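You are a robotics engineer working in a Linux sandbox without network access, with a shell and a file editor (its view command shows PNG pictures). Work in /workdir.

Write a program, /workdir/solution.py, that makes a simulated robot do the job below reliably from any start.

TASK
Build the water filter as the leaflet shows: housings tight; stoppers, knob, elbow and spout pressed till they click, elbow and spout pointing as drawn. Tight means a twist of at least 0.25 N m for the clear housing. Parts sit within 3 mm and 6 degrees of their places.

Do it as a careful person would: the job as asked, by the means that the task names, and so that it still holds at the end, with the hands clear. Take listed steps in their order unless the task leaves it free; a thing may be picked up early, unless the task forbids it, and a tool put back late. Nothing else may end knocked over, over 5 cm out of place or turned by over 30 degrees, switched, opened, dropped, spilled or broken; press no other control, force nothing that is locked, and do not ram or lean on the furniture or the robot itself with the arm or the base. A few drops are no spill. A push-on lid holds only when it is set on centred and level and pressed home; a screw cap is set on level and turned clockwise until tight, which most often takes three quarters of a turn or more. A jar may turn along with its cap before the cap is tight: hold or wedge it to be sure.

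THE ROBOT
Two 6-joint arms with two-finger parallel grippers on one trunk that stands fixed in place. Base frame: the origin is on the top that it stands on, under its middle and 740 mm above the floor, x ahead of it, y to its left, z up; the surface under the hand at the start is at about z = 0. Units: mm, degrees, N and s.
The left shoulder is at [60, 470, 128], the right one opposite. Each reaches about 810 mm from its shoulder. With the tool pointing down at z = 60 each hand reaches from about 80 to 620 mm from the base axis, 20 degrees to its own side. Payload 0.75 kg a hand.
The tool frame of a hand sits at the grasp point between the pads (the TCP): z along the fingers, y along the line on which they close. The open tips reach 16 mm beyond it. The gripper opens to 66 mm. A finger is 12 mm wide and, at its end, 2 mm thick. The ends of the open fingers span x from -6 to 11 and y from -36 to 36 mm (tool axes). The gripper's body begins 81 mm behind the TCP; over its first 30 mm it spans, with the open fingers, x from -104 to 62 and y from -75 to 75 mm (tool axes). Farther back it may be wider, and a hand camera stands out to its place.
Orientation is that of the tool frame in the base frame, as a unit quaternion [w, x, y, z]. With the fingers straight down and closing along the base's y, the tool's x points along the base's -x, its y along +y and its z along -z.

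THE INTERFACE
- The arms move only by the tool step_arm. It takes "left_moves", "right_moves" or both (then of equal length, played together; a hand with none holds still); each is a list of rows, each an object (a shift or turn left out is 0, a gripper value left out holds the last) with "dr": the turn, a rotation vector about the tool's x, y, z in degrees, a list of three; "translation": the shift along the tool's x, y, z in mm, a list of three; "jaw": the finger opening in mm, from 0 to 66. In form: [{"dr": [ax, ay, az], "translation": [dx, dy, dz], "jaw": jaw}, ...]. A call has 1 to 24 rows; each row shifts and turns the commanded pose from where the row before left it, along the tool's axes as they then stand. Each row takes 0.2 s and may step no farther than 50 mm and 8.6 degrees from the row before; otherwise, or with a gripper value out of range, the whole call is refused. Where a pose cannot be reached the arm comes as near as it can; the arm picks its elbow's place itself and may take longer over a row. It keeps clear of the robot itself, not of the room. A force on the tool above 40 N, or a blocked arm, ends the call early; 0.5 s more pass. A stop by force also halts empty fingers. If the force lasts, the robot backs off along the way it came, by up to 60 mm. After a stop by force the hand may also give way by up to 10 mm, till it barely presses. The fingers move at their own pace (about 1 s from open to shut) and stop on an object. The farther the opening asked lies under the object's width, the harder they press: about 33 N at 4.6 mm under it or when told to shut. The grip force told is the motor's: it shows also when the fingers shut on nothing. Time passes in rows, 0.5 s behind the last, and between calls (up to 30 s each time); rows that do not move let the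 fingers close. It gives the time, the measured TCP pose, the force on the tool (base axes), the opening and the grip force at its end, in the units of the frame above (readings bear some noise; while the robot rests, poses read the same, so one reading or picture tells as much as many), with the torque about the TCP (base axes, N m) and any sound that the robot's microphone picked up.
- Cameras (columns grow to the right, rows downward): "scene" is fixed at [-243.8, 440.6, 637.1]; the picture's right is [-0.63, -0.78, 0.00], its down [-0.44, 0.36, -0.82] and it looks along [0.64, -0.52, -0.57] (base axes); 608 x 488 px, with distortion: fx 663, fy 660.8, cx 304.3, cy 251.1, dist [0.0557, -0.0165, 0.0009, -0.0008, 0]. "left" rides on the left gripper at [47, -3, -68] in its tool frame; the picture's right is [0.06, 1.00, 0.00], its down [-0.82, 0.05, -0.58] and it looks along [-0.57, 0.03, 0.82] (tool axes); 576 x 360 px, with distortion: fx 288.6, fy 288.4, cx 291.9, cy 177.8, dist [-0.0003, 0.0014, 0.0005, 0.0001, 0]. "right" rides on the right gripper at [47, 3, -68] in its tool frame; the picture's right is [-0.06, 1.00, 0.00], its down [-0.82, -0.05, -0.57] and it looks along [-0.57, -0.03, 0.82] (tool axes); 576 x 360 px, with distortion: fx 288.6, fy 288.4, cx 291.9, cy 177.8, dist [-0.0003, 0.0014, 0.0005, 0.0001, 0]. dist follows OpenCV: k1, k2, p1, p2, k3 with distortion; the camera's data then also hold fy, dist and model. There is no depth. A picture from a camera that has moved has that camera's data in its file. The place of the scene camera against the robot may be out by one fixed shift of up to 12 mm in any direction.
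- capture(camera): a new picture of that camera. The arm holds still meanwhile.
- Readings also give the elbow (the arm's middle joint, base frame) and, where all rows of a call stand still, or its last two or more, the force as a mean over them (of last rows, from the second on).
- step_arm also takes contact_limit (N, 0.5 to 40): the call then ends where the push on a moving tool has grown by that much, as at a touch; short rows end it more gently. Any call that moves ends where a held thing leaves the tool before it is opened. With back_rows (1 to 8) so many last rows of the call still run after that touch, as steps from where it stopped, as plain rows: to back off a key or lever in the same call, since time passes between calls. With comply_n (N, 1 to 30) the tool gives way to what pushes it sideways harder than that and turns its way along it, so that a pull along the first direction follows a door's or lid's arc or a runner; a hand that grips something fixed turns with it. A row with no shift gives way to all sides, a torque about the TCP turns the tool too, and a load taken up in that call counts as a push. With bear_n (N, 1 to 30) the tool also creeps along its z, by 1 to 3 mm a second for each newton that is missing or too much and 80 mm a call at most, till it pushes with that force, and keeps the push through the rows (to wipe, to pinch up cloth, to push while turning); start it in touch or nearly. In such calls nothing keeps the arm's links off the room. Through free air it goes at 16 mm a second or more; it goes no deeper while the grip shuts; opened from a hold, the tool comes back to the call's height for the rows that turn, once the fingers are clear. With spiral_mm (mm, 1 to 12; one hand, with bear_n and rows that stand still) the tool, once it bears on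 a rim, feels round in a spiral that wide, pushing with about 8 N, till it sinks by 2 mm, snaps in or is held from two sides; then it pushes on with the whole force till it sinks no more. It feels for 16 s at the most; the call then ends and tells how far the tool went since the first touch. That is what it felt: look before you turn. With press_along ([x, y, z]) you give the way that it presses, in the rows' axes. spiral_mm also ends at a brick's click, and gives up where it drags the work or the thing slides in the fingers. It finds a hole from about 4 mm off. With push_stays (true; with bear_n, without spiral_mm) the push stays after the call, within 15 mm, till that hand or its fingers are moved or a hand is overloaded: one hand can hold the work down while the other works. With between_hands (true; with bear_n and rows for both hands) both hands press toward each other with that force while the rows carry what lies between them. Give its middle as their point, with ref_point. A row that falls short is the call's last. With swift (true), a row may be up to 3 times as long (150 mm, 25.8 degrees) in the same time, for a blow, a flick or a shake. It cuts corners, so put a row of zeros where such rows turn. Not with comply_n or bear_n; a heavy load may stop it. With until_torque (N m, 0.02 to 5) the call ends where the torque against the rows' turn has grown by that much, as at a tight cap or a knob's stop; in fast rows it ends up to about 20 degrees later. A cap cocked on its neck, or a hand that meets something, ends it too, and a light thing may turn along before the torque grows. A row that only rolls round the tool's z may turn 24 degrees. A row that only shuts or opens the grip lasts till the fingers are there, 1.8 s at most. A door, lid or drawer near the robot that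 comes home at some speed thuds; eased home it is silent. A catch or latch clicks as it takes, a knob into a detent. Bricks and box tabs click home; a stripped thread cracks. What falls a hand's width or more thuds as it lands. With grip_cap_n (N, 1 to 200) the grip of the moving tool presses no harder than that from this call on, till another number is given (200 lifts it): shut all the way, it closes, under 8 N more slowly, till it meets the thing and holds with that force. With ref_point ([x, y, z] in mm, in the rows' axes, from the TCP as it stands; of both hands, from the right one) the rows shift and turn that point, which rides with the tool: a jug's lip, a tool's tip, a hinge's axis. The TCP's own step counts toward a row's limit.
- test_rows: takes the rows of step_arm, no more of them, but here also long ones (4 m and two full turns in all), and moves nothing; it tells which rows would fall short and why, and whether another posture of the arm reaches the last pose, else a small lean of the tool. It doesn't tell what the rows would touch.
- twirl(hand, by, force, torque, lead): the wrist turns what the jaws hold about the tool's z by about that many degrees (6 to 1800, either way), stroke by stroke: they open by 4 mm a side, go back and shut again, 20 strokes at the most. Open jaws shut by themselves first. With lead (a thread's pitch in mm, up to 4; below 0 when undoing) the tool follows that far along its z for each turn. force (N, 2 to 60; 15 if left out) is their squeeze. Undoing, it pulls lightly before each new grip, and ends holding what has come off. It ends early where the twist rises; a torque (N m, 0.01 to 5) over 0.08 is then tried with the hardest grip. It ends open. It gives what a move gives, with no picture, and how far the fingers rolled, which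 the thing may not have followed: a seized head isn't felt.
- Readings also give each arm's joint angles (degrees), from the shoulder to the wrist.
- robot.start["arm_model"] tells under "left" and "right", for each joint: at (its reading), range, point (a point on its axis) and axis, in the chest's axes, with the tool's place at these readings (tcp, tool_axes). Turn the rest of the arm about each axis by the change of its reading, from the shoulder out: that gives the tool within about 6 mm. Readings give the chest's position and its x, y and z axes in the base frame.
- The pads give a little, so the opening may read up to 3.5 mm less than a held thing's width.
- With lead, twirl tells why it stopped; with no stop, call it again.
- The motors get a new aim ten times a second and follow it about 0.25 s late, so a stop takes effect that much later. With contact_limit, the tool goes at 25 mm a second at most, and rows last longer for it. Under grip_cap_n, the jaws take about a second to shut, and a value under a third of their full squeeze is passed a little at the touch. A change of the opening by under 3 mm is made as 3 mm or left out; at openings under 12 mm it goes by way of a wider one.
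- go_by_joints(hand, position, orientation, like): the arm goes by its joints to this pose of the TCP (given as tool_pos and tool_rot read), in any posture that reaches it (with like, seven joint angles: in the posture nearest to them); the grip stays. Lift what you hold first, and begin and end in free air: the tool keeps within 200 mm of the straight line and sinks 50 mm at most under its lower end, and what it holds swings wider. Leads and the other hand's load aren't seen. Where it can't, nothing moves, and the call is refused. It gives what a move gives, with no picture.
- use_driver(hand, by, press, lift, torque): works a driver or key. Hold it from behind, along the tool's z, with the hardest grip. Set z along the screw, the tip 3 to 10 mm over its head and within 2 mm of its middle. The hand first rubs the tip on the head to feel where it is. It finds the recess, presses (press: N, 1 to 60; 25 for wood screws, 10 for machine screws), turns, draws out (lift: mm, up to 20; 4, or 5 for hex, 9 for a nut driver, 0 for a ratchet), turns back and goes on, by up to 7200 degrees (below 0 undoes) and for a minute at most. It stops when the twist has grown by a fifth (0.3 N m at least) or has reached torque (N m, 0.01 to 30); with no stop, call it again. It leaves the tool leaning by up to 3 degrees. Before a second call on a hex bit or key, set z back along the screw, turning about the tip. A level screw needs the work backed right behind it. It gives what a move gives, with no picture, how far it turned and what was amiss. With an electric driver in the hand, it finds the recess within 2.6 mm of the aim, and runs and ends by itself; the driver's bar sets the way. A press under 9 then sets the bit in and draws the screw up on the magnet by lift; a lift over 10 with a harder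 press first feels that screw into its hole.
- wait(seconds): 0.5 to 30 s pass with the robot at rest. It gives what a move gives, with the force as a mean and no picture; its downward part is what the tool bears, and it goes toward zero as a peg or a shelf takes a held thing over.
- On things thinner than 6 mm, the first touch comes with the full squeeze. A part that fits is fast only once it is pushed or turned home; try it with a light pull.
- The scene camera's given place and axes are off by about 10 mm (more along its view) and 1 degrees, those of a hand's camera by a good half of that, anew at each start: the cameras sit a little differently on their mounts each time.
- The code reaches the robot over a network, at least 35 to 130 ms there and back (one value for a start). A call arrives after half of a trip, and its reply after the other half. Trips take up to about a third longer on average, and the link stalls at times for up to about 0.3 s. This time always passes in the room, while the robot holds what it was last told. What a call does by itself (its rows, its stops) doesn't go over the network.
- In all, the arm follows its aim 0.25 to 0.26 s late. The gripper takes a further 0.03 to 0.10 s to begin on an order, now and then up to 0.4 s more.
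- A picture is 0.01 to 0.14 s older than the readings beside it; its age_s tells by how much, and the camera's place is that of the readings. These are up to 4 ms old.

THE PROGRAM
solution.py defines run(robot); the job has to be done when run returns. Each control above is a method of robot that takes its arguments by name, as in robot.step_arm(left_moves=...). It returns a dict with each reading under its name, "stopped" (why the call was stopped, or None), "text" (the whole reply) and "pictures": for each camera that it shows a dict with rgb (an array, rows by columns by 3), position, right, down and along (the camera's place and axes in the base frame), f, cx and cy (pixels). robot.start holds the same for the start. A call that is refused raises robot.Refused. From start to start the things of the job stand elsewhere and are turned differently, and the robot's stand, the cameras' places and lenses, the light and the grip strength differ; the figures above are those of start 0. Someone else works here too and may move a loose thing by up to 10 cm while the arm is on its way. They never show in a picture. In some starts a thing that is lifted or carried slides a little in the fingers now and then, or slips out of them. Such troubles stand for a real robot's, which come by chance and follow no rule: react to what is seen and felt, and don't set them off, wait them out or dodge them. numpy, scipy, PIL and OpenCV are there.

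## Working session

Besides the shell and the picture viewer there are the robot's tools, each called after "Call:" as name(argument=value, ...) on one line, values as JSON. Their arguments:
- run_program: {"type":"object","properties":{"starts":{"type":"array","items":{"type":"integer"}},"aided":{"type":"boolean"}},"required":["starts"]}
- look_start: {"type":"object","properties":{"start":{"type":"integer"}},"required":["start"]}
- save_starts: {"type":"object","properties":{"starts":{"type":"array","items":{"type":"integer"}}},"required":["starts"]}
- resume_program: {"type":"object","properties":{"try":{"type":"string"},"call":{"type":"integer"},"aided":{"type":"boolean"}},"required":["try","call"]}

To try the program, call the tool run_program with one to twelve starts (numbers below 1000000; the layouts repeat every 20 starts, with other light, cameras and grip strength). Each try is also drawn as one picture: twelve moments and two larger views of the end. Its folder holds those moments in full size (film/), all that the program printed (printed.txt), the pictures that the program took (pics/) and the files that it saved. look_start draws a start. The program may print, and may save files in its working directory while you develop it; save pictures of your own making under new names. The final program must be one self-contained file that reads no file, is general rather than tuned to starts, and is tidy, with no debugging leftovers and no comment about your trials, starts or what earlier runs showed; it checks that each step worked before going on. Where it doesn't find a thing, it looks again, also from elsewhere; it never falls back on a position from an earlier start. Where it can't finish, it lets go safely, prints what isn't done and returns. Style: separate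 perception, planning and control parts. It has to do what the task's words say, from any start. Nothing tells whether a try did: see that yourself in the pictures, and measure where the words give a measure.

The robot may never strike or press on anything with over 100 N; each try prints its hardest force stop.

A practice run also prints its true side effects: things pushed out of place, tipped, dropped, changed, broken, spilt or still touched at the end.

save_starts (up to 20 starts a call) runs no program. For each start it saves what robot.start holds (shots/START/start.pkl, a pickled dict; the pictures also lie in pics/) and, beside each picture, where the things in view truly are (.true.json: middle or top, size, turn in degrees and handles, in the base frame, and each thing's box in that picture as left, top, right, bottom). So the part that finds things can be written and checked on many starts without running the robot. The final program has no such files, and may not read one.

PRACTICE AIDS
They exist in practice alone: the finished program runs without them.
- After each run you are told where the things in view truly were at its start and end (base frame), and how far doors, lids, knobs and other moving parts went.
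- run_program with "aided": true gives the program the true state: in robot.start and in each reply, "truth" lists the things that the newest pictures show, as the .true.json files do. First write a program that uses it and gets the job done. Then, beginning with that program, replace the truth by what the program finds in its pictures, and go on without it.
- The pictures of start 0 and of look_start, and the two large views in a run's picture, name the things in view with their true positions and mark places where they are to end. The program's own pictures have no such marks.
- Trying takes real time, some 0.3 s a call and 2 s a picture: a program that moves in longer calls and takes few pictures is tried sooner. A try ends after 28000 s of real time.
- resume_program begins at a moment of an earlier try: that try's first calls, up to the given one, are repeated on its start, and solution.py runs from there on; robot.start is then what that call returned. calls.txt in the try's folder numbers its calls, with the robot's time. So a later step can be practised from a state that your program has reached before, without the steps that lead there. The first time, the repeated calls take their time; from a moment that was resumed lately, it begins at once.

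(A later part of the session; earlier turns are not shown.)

```bash
cd /workdir && ls -la . src dev runs | head -120 && wc -l src/*.py
```

```text
.:
total 44
drwxr-xr-x  9 agent agent 4096 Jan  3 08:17 .
drwxr-xr-x 22 root  root  4096 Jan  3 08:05 ..
drwxr-xr-x  2 agent agent 4096 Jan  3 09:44 dev
drwxr-xr-x  2 agent agent 4096 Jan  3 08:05 pics
drwxr-xr-x 21 agent agent 4096 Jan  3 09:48 runs
drwxr-xr-x 22 agent agent 4096 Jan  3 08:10 shots
-rw-r--r--  1 agent agent  265 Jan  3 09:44 solution.py
drwxr-xr-x  2 agent agent 4096 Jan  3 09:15 src
drwxr-xr-x  3 agent agent 4096 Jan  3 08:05 start0
drwxr-xr-x  2 agent agent 4096 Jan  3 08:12 view

dev:
total 140
drwxr-xr-x 2 agent agent 4096 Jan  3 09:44 .
drwxr-xr-x 9 agent agent 4096 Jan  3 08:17 ..
-rw-r--r-- 1 agent agent 1317 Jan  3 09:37 dry.py
-rw-r--r-- 1 agent agent 2859 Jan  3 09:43 env.py
-rw-r--r-- 1 agent agent  638 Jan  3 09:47 exp.py
-rw-r--r-- 1 agent agent 1224 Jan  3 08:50 exp010.py
-rw-r--r-- 1 agent agent 1410 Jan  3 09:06 exp014.py
-rw-r--r-- 1 agent agent  960 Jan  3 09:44 exp017.py
-rw-r--r-- 1 agent agent 2182 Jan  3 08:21 fitbase.py
-rw-r--r-- 1 agent agent 1728 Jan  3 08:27 fitfinger.py
-rw-r--r-- 1 agent agent 2305 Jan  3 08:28 fitfinger2.py
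-rw-r--r-- 1 agent agent 1953 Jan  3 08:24 fitkin.py
-rw-r--r-- 1 agent agent 1424 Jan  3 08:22 fitkin2.py
-rw-r--r-- 1 agent agent 1788 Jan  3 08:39 geo.py
-rw-r--r-- 1 agent agent 3034 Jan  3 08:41 geo11.pkl
-rw-r--r-- 1 agent agent 1204 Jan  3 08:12 kin0.py
-rw-r--r-- 1 agent agent  349 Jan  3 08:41 lay.py
-rw-r--r-- 1 agent agent 2181 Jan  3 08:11 lib0.py
-rw-r--r-- 1 agent agent  918 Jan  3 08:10 mont.py
-rw-r--r-- 1 agent agent 1352 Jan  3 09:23 plan0.py
-rw-r--r-- 1 agent agent  943 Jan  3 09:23 plan1.py
-rw-r--r-- 1 agent agent 1386 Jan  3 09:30 plan2.py
-rw-r--r-- 1 agent agent 2078 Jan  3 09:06 rec.py
-rw-r--r-- 1 agent agent 3288 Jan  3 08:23 sfm.py
-rw-r--r-- 1 agent agent  380 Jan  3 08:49 short.py
-rw-r--r-- 1 agent agent  347 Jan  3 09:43 show.py
-rw-r--r-- 1 agent agent  265 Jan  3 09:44 stub.py
-rw-r--r-- 1 agent agent 5593 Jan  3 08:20 trk0.py
-rw-r--r-- 1 agent agent 1345 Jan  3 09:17 tw.py
-rw-r--r-- 1 agent agent 4671 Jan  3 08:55 x0.py
-rw-r--r-- 1 agent agent 2294 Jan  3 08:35 x1.py
-rw-r--r-- 1 agent agent 4153 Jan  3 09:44 x2.py

runs:
total 84
drwxr-xr-x 21 agent agent 4096 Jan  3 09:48 .
drwxr-xr-x  9 agent agent 4096 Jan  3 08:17 ..
drwxr-xr-x  3 agent agent 4096 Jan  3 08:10 002_start1
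drwxr-xr-x  4 agent agent 4096 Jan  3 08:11 003_start0
drwxr-xr-x  4 agent agent 4096 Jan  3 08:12 004_start0
drwxr-xr-x  4 agent agent 4096 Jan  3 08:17 005_start11
drwxr-xr-x  4 agent agent 4096 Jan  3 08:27 006_start11
drwxr-xr-x  4 agent agent 4096 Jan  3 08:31 007_start11
drwxr-xr-x  4 agent agent 4096 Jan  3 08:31 007_start6
drwxr-xr-x  4 agent agent 4096 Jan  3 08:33 008_start11
drwxr-xr-x  4 agent agent 4096 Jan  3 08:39 009_start11
drwxr-xr-x  4 agent agent 4096 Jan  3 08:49 010_start11
drwxr-xr-x  3 agent agent 4096 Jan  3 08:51 011_start11
drwxr-xr-x  3 agent agent 4096 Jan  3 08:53 012_start11
drwxr-xr-x  3 agent agent 4096 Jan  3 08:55 013_start11
drwxr-xr-x  4 agent agent 4096 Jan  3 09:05 014_start11
drwxr-xr-x  4 agent agent 4096 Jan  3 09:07 015_start11
drwxr-xr-x  4 agent agent 4096 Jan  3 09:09 016_start11
drwxr-xr-x  4 agent agent 4096 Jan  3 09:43 017_start11
drwxr-xr-x  3 agent agent 4096 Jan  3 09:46 018_start11
drwxr-xr-x  3 agent agent 4096 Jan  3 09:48 019_start11

src:
total 96
drwxr-xr-x 2 agent agent  4096 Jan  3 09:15 .
drwxr-xr-x 9 agent agent  4096 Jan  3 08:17 ..
-rw-r--r-- 1 agent agent  2579 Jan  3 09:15 a_geometry.py
-rw-r--r-- 1 agent agent  8890 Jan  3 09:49 b_shapes.py
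-rw-r--r-- 1 agent agent  7239 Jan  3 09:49 c_parts.py
-rw-r--r-- 1 agent agent  4711 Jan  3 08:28 d_kinematics.py
-rw-r--r-- 1 agent agent 13981 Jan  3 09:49 e_vision.py
-rw-r--r-- 1 agent agent  4416 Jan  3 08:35 f_calibration.py
-rw-r--r-- 1 agent agent  5456 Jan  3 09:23 h_world.py
-rw-r--r-- 1 agent agent 12929 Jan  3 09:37 i_planner.py
-rw-r--r-- 1 agent agent  5502 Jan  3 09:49 k_arm.py
   99 src/a_geometry.py
  184 src/b_shapes.py
  126 src/c_parts.py
  100 src/d_kinematics.py
  279 src/e_vision.py
   88 src/f_calibration.py
  129 src/h_world.py
  248 src/i_planner.py
  113 src/k_arm.py
 1366 total
```

```bash
cd /workdir && cat src/a_geometry.py src/b_shapes.py
```

```text
import functools

import cv2
import numpy as np
from scipy.linalg import block_diag
from scipy.sparse.csgraph import dijkstra
from scipy.spatial.transform import Rotation

# =============================================================================
# Geometry. A pose is a 4 x 4 matrix; lengths are in mm and angles in degrees.
# =============================================================================

UP = np.array([0.0, 0.0, 1.0])


def shift(x=0.0, y=0.0, z=0.0):
    pose = np.eye(4)
    pose[:3, 3] = x, y, z
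    return pose


def turn(x=0.0, y=0.0, z=0.0):
    """The pose that turns by the rotation vector (x, y, z)."""
    pose = np.eye(4)
    pose[:3, :3] = cv2.Rodrigues(np.radians([x, y, z]))[0]
    return pose


def turn_of(pose):
    return Rotation.from_matrix(pose[:3, :3]).as_rotvec(degrees=True)


def from_vector(vector):
    """The pose for three shifts followed by three turns."""
    pose = turn(*vector[3:6])
    pose[:3, 3] = vector[:3]
    return pose


def to_vector(pose):
    return np.r_[pose[:3, 3], turn_of(pose)]


def inverse(pose):
    result = np.eye(4)
    result[:3, :3] = pose[:3, :3].T
    result[:3, 3] = -pose[:3, :3].T @ pose[:3, 3]
    return result


def apply(pose, points):
    return np.asarray(points, float) @ pose[:3, :3].T + pose[:3, 3]


def length(vectors):
    return np.linalg.norm(vectors, axis=-1)


def unit(vectors):
    vectors = np.asarray(vectors, float)
    return vectors / np.maximum(length(vectors), 1e-12)[..., None]


def wrap(angle):
    return (angle + 180.0) % 360.0 - 180.0


def heading(vector):
    return float(np.degrees(np.arctan2(vector[1], vector[0])))


def angle_between(a, b):
    return float(np.degrees(np.arccos(np.clip(unit(a) @ unit(b), -1.0, 1.0))))


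def grid_of(*ranges):
    return np.stack(np.meshgrid(*ranges, indexing="ij"), -1).reshape(-1, len(ranges)).astype(float)


def blend(start, end, share):
    """The pose that lies this share of the straight way from start to end."""
    pose = start @ turn(*(share * turn_of(inverse(start) @ end)))
    pose[:3, 3] = start[:3, 3] + share * (end[:3, 3] - start[:3, 3])
    return pose


def from_axes(x, y, z, origin):
    pose = np.eye(4)
    u, _, vt = np.linalg.svd(np.column_stack([x, y, z]))
    pose[:3, :3] = u @ vt
    pose[:3, 3] = origin
    return pose


def carry_motion(pose):
    """The matrix that carries a small motion (three shifts, three turns) out of this pose's frame."""
    matrix = np.kron(np.eye(2), pose[:3, :3])
    matrix[:3, 3:] = np.radians(np.cross(pose[:3, 3], pose[:3, :3].T).T)
    return matrix


# =============================================================================
# Shapes: solids, the outlines that they show to an eye, and what they hide.
# =============================================================================

class Cylinder:
    """A cylinder from end a to end b. It may show its rims ("a", "b") and its sides ("s").

    With a bore it is a tube; "A" and "B" are then the bore's rims. Only a tube that
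    is open can be seen through. A soft rim "b" is rounded and shows only against the background.
    A glossy side mirrors the background where the eye grazes it, and rim "a" does not show there.
    """

    def __init__(self, a, b, radius, shows="abs", bore=0.0, is_open=False, soft=0.0, glossy=False, hides=True):
        self.a, self.b = np.array(a, float), np.array(b, float)
        self.radius, self.bore, self.shows = radius, bore, shows
        self.is_open, self.soft, self.glossy, self.hides = is_open, soft, glossy, hides
        self.height = length(self.b - self.a)
        self.axis = (self.b - self.a) / self.height
        self.u = unit(np.cross(self.axis, np.eye(3)[np.argmin(np.abs(self.axis))]))
        self.v = np.cross(self.axis, self.u)

    def _circle(self, middle, radius, spacing):
        angles = np.linspace(0, 2 * np.pi, max(12, int(2 * np.pi * radius / spacing)), endpoint=False)
        cos, sin = np.cos(angles)[:, None], np.sin(angles)[:, None]
        return middle + radius * (cos * self.u + sin * self.v), cos * self.v - sin * self.u

    def outline(self, eye, spacing):
        rims = {"a": (self.a, self.radius), "b": (self.b, self.radius),
                "A": (self.a, self.bore), "B": (self.b, self.bore)}
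        pieces = []
        for name in filter(rims.get, self.shows):
            points, tangents = self._circle(*rims[name], spacing)
            if name == "b" and self.soft:
                points, tangents = rounded(points, tangents, unit(points - self.b), self.axis, self.soft, eye)
            if name == "a" and self.glossy:
                steep = np.abs((unit(points - self.a) * unit(eye - points)).sum(1)) > 0.3
                points, tangents = points[steep], tangents[steep]
            pieces.append((points, tangents))
        across = eye - self.a - ((eye - self.a) @ self.axis) * self.axis
        if "s" in self.shows and length(across) > 1.05 * self.radius:
            cos = self.radius / length(across)
            count = max(1, int(self.height / spacing))
            along = self.a + np.outer((np.arange(count) + 0.5) / count, self.b - self.a)
            for sign in (-1, 1):
                out = cos * unit(across) + sign * np.sqrt(1 - cos ** 2) * np.cross(self.axis, unit(across))
                pieces.append((along + self.radius * out, np.tile(self.axis, (count, 1))))
        return pieces

    def _within(self, radius, start, rays):
        """The stretch of each ray that lies within this radius of the axis."""
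        flat_start = start - (start @ self.axis) * self.axis
        flat = rays - np.outer(rays @ self.axis, self.axis)
        a, b = (flat * flat).sum(1) + 1e-12, flat @ flat_start
        root = np.sqrt(np.maximum(b * b - a * (flat_start @ flat_start - radius ** 2), 0.0))
        return (-b - root) / a, (-b + root) / a

    def blocks(self, eye, points, grow):
        start, rays = eye - self.a, points - eye
        rise = rays @ self.axis + 1e-12
        ends = (np.array([[-grow], [self.height + grow]]) - start @ self.axis) / rise
        near, far = self._within(self.radius + grow, start, rays)
        near = np.maximum(np.maximum(near, ends.min(0)), 0.0)
        far = np.minimum(np.minimum(far, ends.max(0)), 1.0)
        blocked = far > near
        if self.is_open:
            hole_near, hole_far = self._within(self.bore - grow, start, rays)
            blocked &= (near < hole_near) | (far > hole_far)
        return blocked

    def distance(self, points):
        along = (points - self.a) @ self.axis
        radial = length(points - self.a - along[..., None] * self.axis) - self.radius
        beyond = np.abs(along - self.height / 2) - self.height / 2
        outside = np.hypot(np.maximum(radial, 0), np.maximum(beyond, 0))
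        return outside + np.minimum(np.maximum(radial, beyond), 0)

    def skin(self):
        middles = np.linspace(self.a, self.b, 2 + int(self.height / 25))
        return np.vstack([middles] + [self._circle(middle, self.radius, 99)[0][::2] for middle in middles])


class Box:
    """A box between two corners. It may show its top ("t"), foot ("f") and upright ("u") edges."""

    def __init__(self, low, high, shows="tfu", soft=0.0, hides=True):
        self.low, self.high = np.array(low, float), np.array(high, float)
        self.shows, self.soft, self.hides = shows, soft, hides

    def outline(self, eye, spacing):
        (x0, y0, z0), (x1, y1, z1) = self.low, self.high
        corners = [(x0, y0), (x1, y0), (x1, y1), (x0, y1)]
        faces = np.array([(0, -1, 0), (1, 0, 0), (0, 1, 0), (-1, 0, 0)], float)
        pieces = []
        for k, (here, there) in enumerate(zip(corners, corners[1:] + corners[:1])):
            edges = {"t": ((*here, z1), (*there, z1), UP), "f": ((*here, z0), (*there, z0), -UP),
                     "u": ((*here, z0), (*here, z1), faces[k - 1])}
            for start, end, other_face in map(edges.get, self.shows):
                piece = straight_piece(start, end, spacing)
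                pieces.append(rounded(*piece, faces[k], other_face, self.soft, eye) if self.soft else piece)
        return pieces

    def blocks(self, eye, points, grow):
        rays = points - eye + 1e-12
        first, second = (self.low - grow - eye) / rays, (self.high + grow - eye) / rays
        near, far = np.minimum(first, second).max(1), np.maximum(first, second).min(1)
        return np.minimum(far, 1.0) > np.maximum(near, 0.0)

    def distance(self, points):
        beyond = np.maximum(self.low - points, points - self.high)
        return length(np.maximum(beyond, 0)) + np.minimum(beyond.max(-1), 0)

    def skin(self):
        return grid_of(*np.linspace(self.low, self.high, 3).T)


class Pipe:
    """A bent pipe along a line of close points. It shows its sides."""

    soft = 0.0
    hides = True

    def __init__(self, line, radius):
        self.line, self.radius = np.array(line, float), radius
        self.tangents = unit(np.gradient(self.line, axis=0))
        self.way = np.r_[0, np.cumsum(length(np.diff(self.line, axis=0)))]

    def outline(self, eye, spacing):
        stops = np.arange(spacing / 2, self.way[-1], spacing)
        points, tangents = (np.column_stack([np.interp(stops, self.way, column) for column in rows.T])
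                            for rows in (self.line, self.tangents))
        sight = unit(points - eye)
        clear = np.abs((sight * tangents).sum(1)) < 0.9
        out = self.radius * unit(np.cross(tangents, sight))
        return [((points + sign * out)[clear], tangents[clear]) for sign in (-1, 1)]

    def blocks(self, eye, points, grow):
        reach, line = length(points - eye), self.line - eye
        along = unit(points - eye) @ line.T
        nearest = np.clip(along, 0, reach[:, None])
        return ((line * line).sum(1) - 2 * along * nearest + nearest ** 2).min(1) < (self.radius + grow) ** 2

    def distance(self, points):
        return length(points[..., None, :] - self.line[::2]).min(-1) - self.radius

    def skin(self):
        return self.line[::4]


def straight_piece(start, end, spacing):
    start, end = np.array(start, float), np.array(end, float)
    count = max(1, int(length(end - start) / spacing))
    return (start + np.outer((np.arange(count) + 0.5) / count, end - start),
            np.tile(unit(end - start), (count, 1)))


def rounded(points, tangents, face, other_face, radius, eye):
    """The silhouette of an edge between two faces that is rounded by this radius."""
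    core = points - radius * (face + other_face)
    out = unit(np.cross(tangents, core - eye))
    out *= np.sign((out * (face + other_face)).sum(1))[:, None]
    on_edge = ((out * face).sum(1) > -0.03) & ((out * other_face).sum(1) > -0.03)
    return (core + radius * out)[on_edge], tangents[on_edge]


def hidden_by(solids, eye, points, grow):
    hidden = np.zeros(len(points), bool)
    for solid in solids:
        if solid.hides:
            hidden |= solid.blocks(eye, points, grow - 0.3 * solid.soft)
    return hidden


def outline_of(solids, eye, spacing):
    """Points and tangents of the edges of these solids that the eye can see."""
    pieces = [piece for solid in solids for piece in solid.outline(eye, spacing)]
    points, tangents = (np.vstack(column) for column in zip(*pieces))
    seen = ~hidden_by(solids, eye, points, -0.15)
    return points[seen], tangents[seen]


def distance_to(solids, points):
    return np.min([solid.distance(points) for solid in solids], axis=0)
```

```bash
cd /workdir && cat src/c_parts.py src/d_kinematics.py
```

```text
# =============================================================================
# The kit: the shape of each part about its own foot, and where it belongs.
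# =============================================================================

def post(x, y, low, high, radius, shows="abs", **options):
    return Cylinder((x, y, low), (x, y, high), radius, shows, **options)


def ridge(start, end, low, high, radius, shows="s"):
    """A low wall with a rounded top, along x or y."""
    return [Box((*np.subtract(start, radius), low), (*np.add(end, radius), high - radius), "", hides=False),
            Cylinder((*start, high - radius), (*end, high - radius), radius, shows, hides=False)]


def fence(middle, half, low, high, radius, corner=0.0, shows="s"):
    (x0, y0), (x1, y1) = np.subtract(middle, half), np.add(middle, half)
    sides = [((x0 + corner, y), (x1 - corner, y)) for y in (y0, y1)]
    sides += [((x, y0 + corner), (x, y1 - corner)) for x in (x0, x1)]
    return [solid for start, end in sides for solid in ridge(start, end, low, high, radius, shows)]


class Pinch:
    """A way to take a part between the pads, told in a frame on the part.

    The pads meet the frame's z axis, depth beyond the TCP, and reach down to the height tip. They
    close along its y turned by one of the yaws, and the hand may lean about that line.
    """

    def __init__(self, width, tip, depth, frame=np.eye(4), yaws=(0,), leans=range(-90, 91, 10), cost=0.0,
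                 play=6.0, presses=True):
        self.width, self.tip, self.depth, self.frame = width, tip, depth, frame
        self.yaws, self.leans, self.cost, self.presses = yaws, leans, cost, presses
        self.opening = width + 2 * play


class Kind:
    """A sort of thing. Turned about its z by a multiple of symmetry it is the same (0: by any angle)."""

    def __init__(self, name, solids, symmetry=0, pinches=(), rests=(), clicks=False, grip=200.0, drop=0.0):
        self.name, self.solids, self.symmetry = name, solids, symmetry
        self.pinches, self.clicks, self.grip, self.drop = pinches, clicks, grip, drop
        self.rests = list(rests)
        self.skin = np.vstack([solid.skin() for solid in solids])
        self.bounds = Box(self.skin.min(0) - 5, self.skin.max(0) + 5)
        self.twins = np.array([turn(z=angle) for angle in range(0, 360, symmetry or 15)])


TRAY_TOP = 4.0
TRAY_HALF = np.array([138.5, 128.5])
DECK = 32.0
NECK_TOP = 48.0
NECKS = [(-95.0, 35.0), (0.0, 35.0), (95.0, 35.0)]
INLET, VALVE, FRAME, OUTLET = [(x, -44.0) for x in (-118.0, -52.0, 30.0, 118.0)]
RING_RACKS = [(-82.0, y, 10.8) for y in (-84.0, 0.0, 84.0)]
ELBOW_RACK, SPOUT_RACK = (-5.0, 70.0, 5.0), (12.0, -91.0, 5.0)

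STANDING = np.eye(4)
TRAY_SOLIDS = [Box((-140, -130, -9), (140, 130, 2), "", hides=False)] + fence((0, 0), TRAY_HALF, 0, 11.5, 1.6, 8)
SPOUT_LINE = ([(0.0, 0.0, z) for z in np.arange(44.0, 104.0, 3.0)]
              + [(44 - 44 * np.cos(a), 0.0, 104 + 44 * np.sin(a)) for a in np.linspace(0, np.pi, 47)]
              + [(88.0, 0.0, 101.0), (88.0, 0.0, 98.0)])

BASE = Kind(
    "base", [Box((-150, -75, 2), (150, 75, DECK), "tu", soft=3.0)]
    + [post(*neck, DECK, NECK_TOP, 21, soft=1.9) for neck in NECKS]
    + [post(*neck, NECK_TOP, 65, 5, "bs", soft=2.5) for neck in NECKS]
    + [post(*INLET, DECK, 44.5, 11, "absB", bore=5), post(*VALVE, DECK, 36.3, 12.1),
       post(*VALVE, 36.3, 47, 3.5, ""), post(*OUTLET, DECK, 50.5, 13, "bB", bore=6.6)]
    + fence(FRAME, (38.2, 26.2), DECK, 38, 1.8, shows=""), 360, rests=[STANDING])
LEFT_TRAY = Kind(
    "left tray", TRAY_SOLIDS + [solid for x, y, z in RING_RACKS for side in (-12, 12)
                                for solid in ridge((x - 30, y + side), (x + 30, y + side), 2, z, 2)],
    360, rests=[STANDING])
RIGHT_TRAY = Kind(
    "right tray", TRAY_SOLIDS + [post(*ELBOW_RACK[:2], TRAY_TOP, 18, 11, "absB", bore=5),
                                 post(*SPOUT_RACK[:2], TRAY_TOP, 22, 12, "abs")], 360, rests=[STANDING])
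RING = Kind(
    "ring", [post(0, 0, 0.4, 4.6, 26, "absAB", bore=21.5, is_open=True)],
    pinches=[Pinch(52, 0.3, 13, leans=(-10, 0, 10), cost=1.0), Pinch(52, -2.5, 12, leans=range(-50, 51, 10))],
    rests=[STANDING], grip=16.0, drop=7.0)
SEDIMENT, CARBON, CERAMIC = CARTRIDGES = [Kind(
    name + " cartridge", [post(0, 0, 0, 5, 16.9, "as"), post(0, 0, 5, 89.4, 16.3, "absB", bore=6.5)],
    pinches=[Pinch(33, 52, 8)], rests=[STANDING, shift(z=16.6) @ turn(y=90)])
    for name in ("white", "black", "orange")]
STOPPER = Kind(
    "stopper", [post(0, 0, 0, 8, 4.8, "as"), post(0, 0, 8, 17.9, 11.9, "abs", soft=1.0)],
    pinches=[Pinch(23.5, 10.5, 12)],
    rests=[STANDING, shift(z=11.9) @ turn(y=90), shift(z=3.2) @ turn(y=44), shift(z=17.9) @ turn(y=180)], clicks=True)
HOUSING = Kind(
    "housing", [post(0, 0, 0, 14, 25.9, "as"), post(0, 0, 14, 116.5, 24.2, "as"),
                post(0, 0, 116.5, 120.3, 25.7), post(0, 0, 120.3, 136, 17.8)],
    pinches=[Pinch(48.5, 92, 8)], rests=[STANDING, shift(z=25.8) @ turn(y=90)])
CATCHER = Kind(
    "drip catcher", [Box((-35.2, -23.2, 0), (35.2, 23.2, 20.2), soft=2.0)], 180,
    pinches=[Pinch(46, 9, 10, shift(x), leans=range(-50, 51, 10), cost=abs(x) / 20) for x in (0, -10, 10, -18, 18)],
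    rests=[STANDING])
KNOB = Kind(
    "knob", [post(0, 0, 0, 17.6, 14.7, glossy=True)],
    pinches=[Pinch(29.5, 4, 10)], rests=[STANDING, shift(z=14.8) @ turn(y=90)], clicks=True)
ELBOW = Kind(
    "elbow", [post(0, 0, 0, 13, 4.5, "as"), post(0, 0, 13, 36, 9, soft=1.5),
              Cylinder((0, 0, 26.5), (22, 0, 26.5), 7.5, "bs"), Cylinder((22, 0, 26.5), (26, 0, 26.5), 6.3)], 360,
    pinches=[Pinch(18, 18, 9, yaws=(0, 180), leans=range(-50, 51, 5)),
             Pinch(35, 21, 11.5, shift(8.5), (90, 270), cost=0.3, play=4.5),
             Pinch(18, 28, 13, yaws=(-15, 15, 165, 195), leans=range(-50, 51, 5), cost=1.5),
             Pinch(15, 21, 10, shift(17), (0, 180), range(-20, 21, 5), cost=1.5, presses=False)]
    + [Pinch(width, -5, 10, shift(x, 0, z) @ turn(x=side), (0, 180), (-20, 0, 20), cost=0.5, play=4.5, presses=False)
       for width, x, z in ((15, 20, 26.5), (36, 0, 18)) for side in (-90, 90)],
    rests=[shift(z=9) @ turn(x=90), shift(z=9) @ turn(x=-90)], clicks=True)
SPOUT = Kind(
    "spout", [post(0, 0, 0, 17, 6, "as"), post(0, 0, 17, 42.3, 10), Pipe(SPOUT_LINE, 4.5),
              post(88, 0, 87, 97, 5.5, "s")], 360,
    pinches=[Pinch(9, 82, 9, yaws=(-15, 0, 15), leans=range(-50, 51, 10)),
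             Pinch(20, 24, 9, yaws=range(0, 360, 20), cost=1.0)],
    rests=[shift(z=8) @ turn(x=92), shift(z=8) @ turn(x=-92)], clicks=True)

# The leaflet, step by step: a kind of part and its seat in the frame of the base.
STEPS = ([(RING, shift(*neck, DECK)) for neck in NECKS]
         + [(kind, shift(*neck, 48.7)) for kind, neck in zip(CARTRIDGES, NECKS)]
         + [(STOPPER, shift(*neck, 130.5)) for neck in NECKS]
         + [(HOUSING, shift(*neck, 46.0)) for neck in NECKS]
         + [(CATCHER, shift(*FRAME, DECK + 3) @ turn(x=7)), (KNOB, shift(*VALVE, 36.5)),
            (ELBOW, shift(*INLET, 31.5) @ turn(z=180)), (SPOUT, shift(*OUTLET, 33.5) @ turn(z=180))])
RACKS = {RING: (LEFT_TRAY, RING_RACKS), ELBOW: (RIGHT_TRAY, [ELBOW_RACK]), SPOUT: (RIGHT_TRAY, [SPOUT_RACK])}


# =============================================================================
# Kinematics: where a hand truly is for given joint readings, and the reverse.
# =============================================================================

JOINT_AXES = (2, 1, 1, 2, 1, 2)
JOINT_SHIFTS = np.array([(0, 0, 0), (0, 0, 0), (60, 0, 300), (0, 0, 200), (0, 0, 100), (0, 0, 199.7)])
REAL_JOINTS = [0, 1, 3, 4, 5, 6]


def chain(root, joints):
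    """The poses of the six links (the last is the tool) for one or many rows of joint angles."""
    joints = np.radians(joints)
    poses = []
    for k, axis in enumerate(JOINT_AXES):
        link = np.tile(shift(*JOINT_SHIFTS[k]), joints.shape[:-1] + (1, 1))
        i, j = (axis + 1) % 3, (axis + 2) % 3
        link[..., i, i] = link[..., j, j] = np.cos(joints[..., k])
        link[..., j, i] = np.sin(joints[..., k])
        link[..., i, j] = -link[..., j, i]
        poses.append((poses[-1] if poses else root) @ link)
    return poses


def solve_chain(root, tools):
    """Joint angles (elbow up, wrist bent down) for tool poses; not a number where out of reach."""
    tools = inverse(root) @ tools
    upper, fore, hand = length(JOINT_SHIFTS[2]), JOINT_SHIFTS[3:5, 2].sum(), JOINT_SHIFTS[5, 2]
    crank = np.arctan2(JOINT_SHIFTS[2, 0], JOINT_SHIFTS[2, 2])
    wrist = tools[..., :3, 3] - hand * tools[..., :3, 2]
    span = length(wrist)
    span = np.where((span < upper + fore) & (span > 50), span, np.nan)
    waist = np.arctan2(wrist[..., 1], wrist[..., 0])
    shoulder = (np.arctan2(length(wrist[..., :2]), wrist[..., 2]) - crank
                - np.arccos((upper ** 2 + span ** 2 - fore ** 2) / (2 * upper * span)))
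    elbow = np.pi + crank - np.arccos((upper ** 2 + fore ** 2 - span ** 2) / (2 * upper * fore))
    zero = np.zeros_like(waist)
    forearm = chain(np.eye(4), np.degrees(np.stack([waist, shoulder, elbow, zero, zero, zero], -1)))[2]
    rest = np.swapaxes(forearm[..., :3, :3], -1, -2) @ tools[..., :3, :3]
    return np.degrees(np.stack([waist, shoulder, elbow, np.arctan2(rest[..., 1, 2], rest[..., 0, 2]),
                                np.arccos(np.clip(rest[..., 2, 2], -1, 1)),
                                np.arctan2(rest[..., 2, 1], -rest[..., 2, 0])], -1))


class ArmModel:
    """One arm with its hand camera. Root, joint offsets and camera mount are found by calibration."""

    def __init__(self, side, start):
        data = start["arm_model"][side]
        sense = np.sign(data["axis"][0][2])
        self.side = side
        self.signs = np.array([sense, 1, 1, sense, 1, sense])
        self.limits = np.sort(np.array(data["range"])[REAL_JOINTS] * self.signs[:, None], axis=1)
        self.nominal_root = shift(*np.round(np.add(start["chest position"], data["point"][1])))
        self.nominal_mount = inverse(self.read_tool(start)) @ given_camera_pose(start["pictures"][side])
        self.set_errors(np.zeros(18))

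    def set_errors(self, errors):
        self.errors = errors
        self.root = self.nominal_root @ from_vector(errors[:6])
        self.offsets = errors[6:12]
        self.mount = self.nominal_mount @ from_vector(errors[12:])

    def read_tool(self, reply):
        pose = shift(*reply[self.side + "_tool_pos"])
        pose[:3, :3] = Rotation.from_quat(np.roll(reply[self.side + "_tool_rot"], -1)).as_matrix()
        return pose

    def read_joints(self, reply):
        """The joint readings, made finer by the reading of the tool's pose."""
        joints = np.array(reply[self.side + "_joint angles"])[REAL_JOINTS] * self.signs
        links = chain(self.nominal_root, joints)
        weights = np.repeat([1 / 0.15, 1 / 0.05], 3)
        slope = joint_motions(links, links[-1]) * weights[:, None]
        miss = to_vector(inverse(links[-1]) @ self.read_tool(reply)) * weights
        return joints + np.linalg.solve(slope.T @ slope + np.eye(6) / 0.035 ** 2, slope.T @ miss)

    def links(self, joints):
        return chain(self.root, joints + self.offsets)

    def tool(self, joints):
        return self.links(joints)[-1]

    def nominal_tool(self, joints):
        """The tool's pose as the robot reads it and is told it."""
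        return chain(self.nominal_root, joints)[-1]

    def joints_for(self, tools):
        return solve_chain(self.root, tools) - self.offsets


def joint_motions(links, frame):
    """Columns: the small motion, in this frame, that one degree of each joint gives the hand."""
    return np.column_stack([carry_motion(inverse(frame) @ link)[:, 3 + axis]
                            for link, axis in zip(links, JOINT_AXES)])


def given_camera_pose(picture):
    return from_axes(picture["right"], picture["down"], picture["along"], picture["position"])
```

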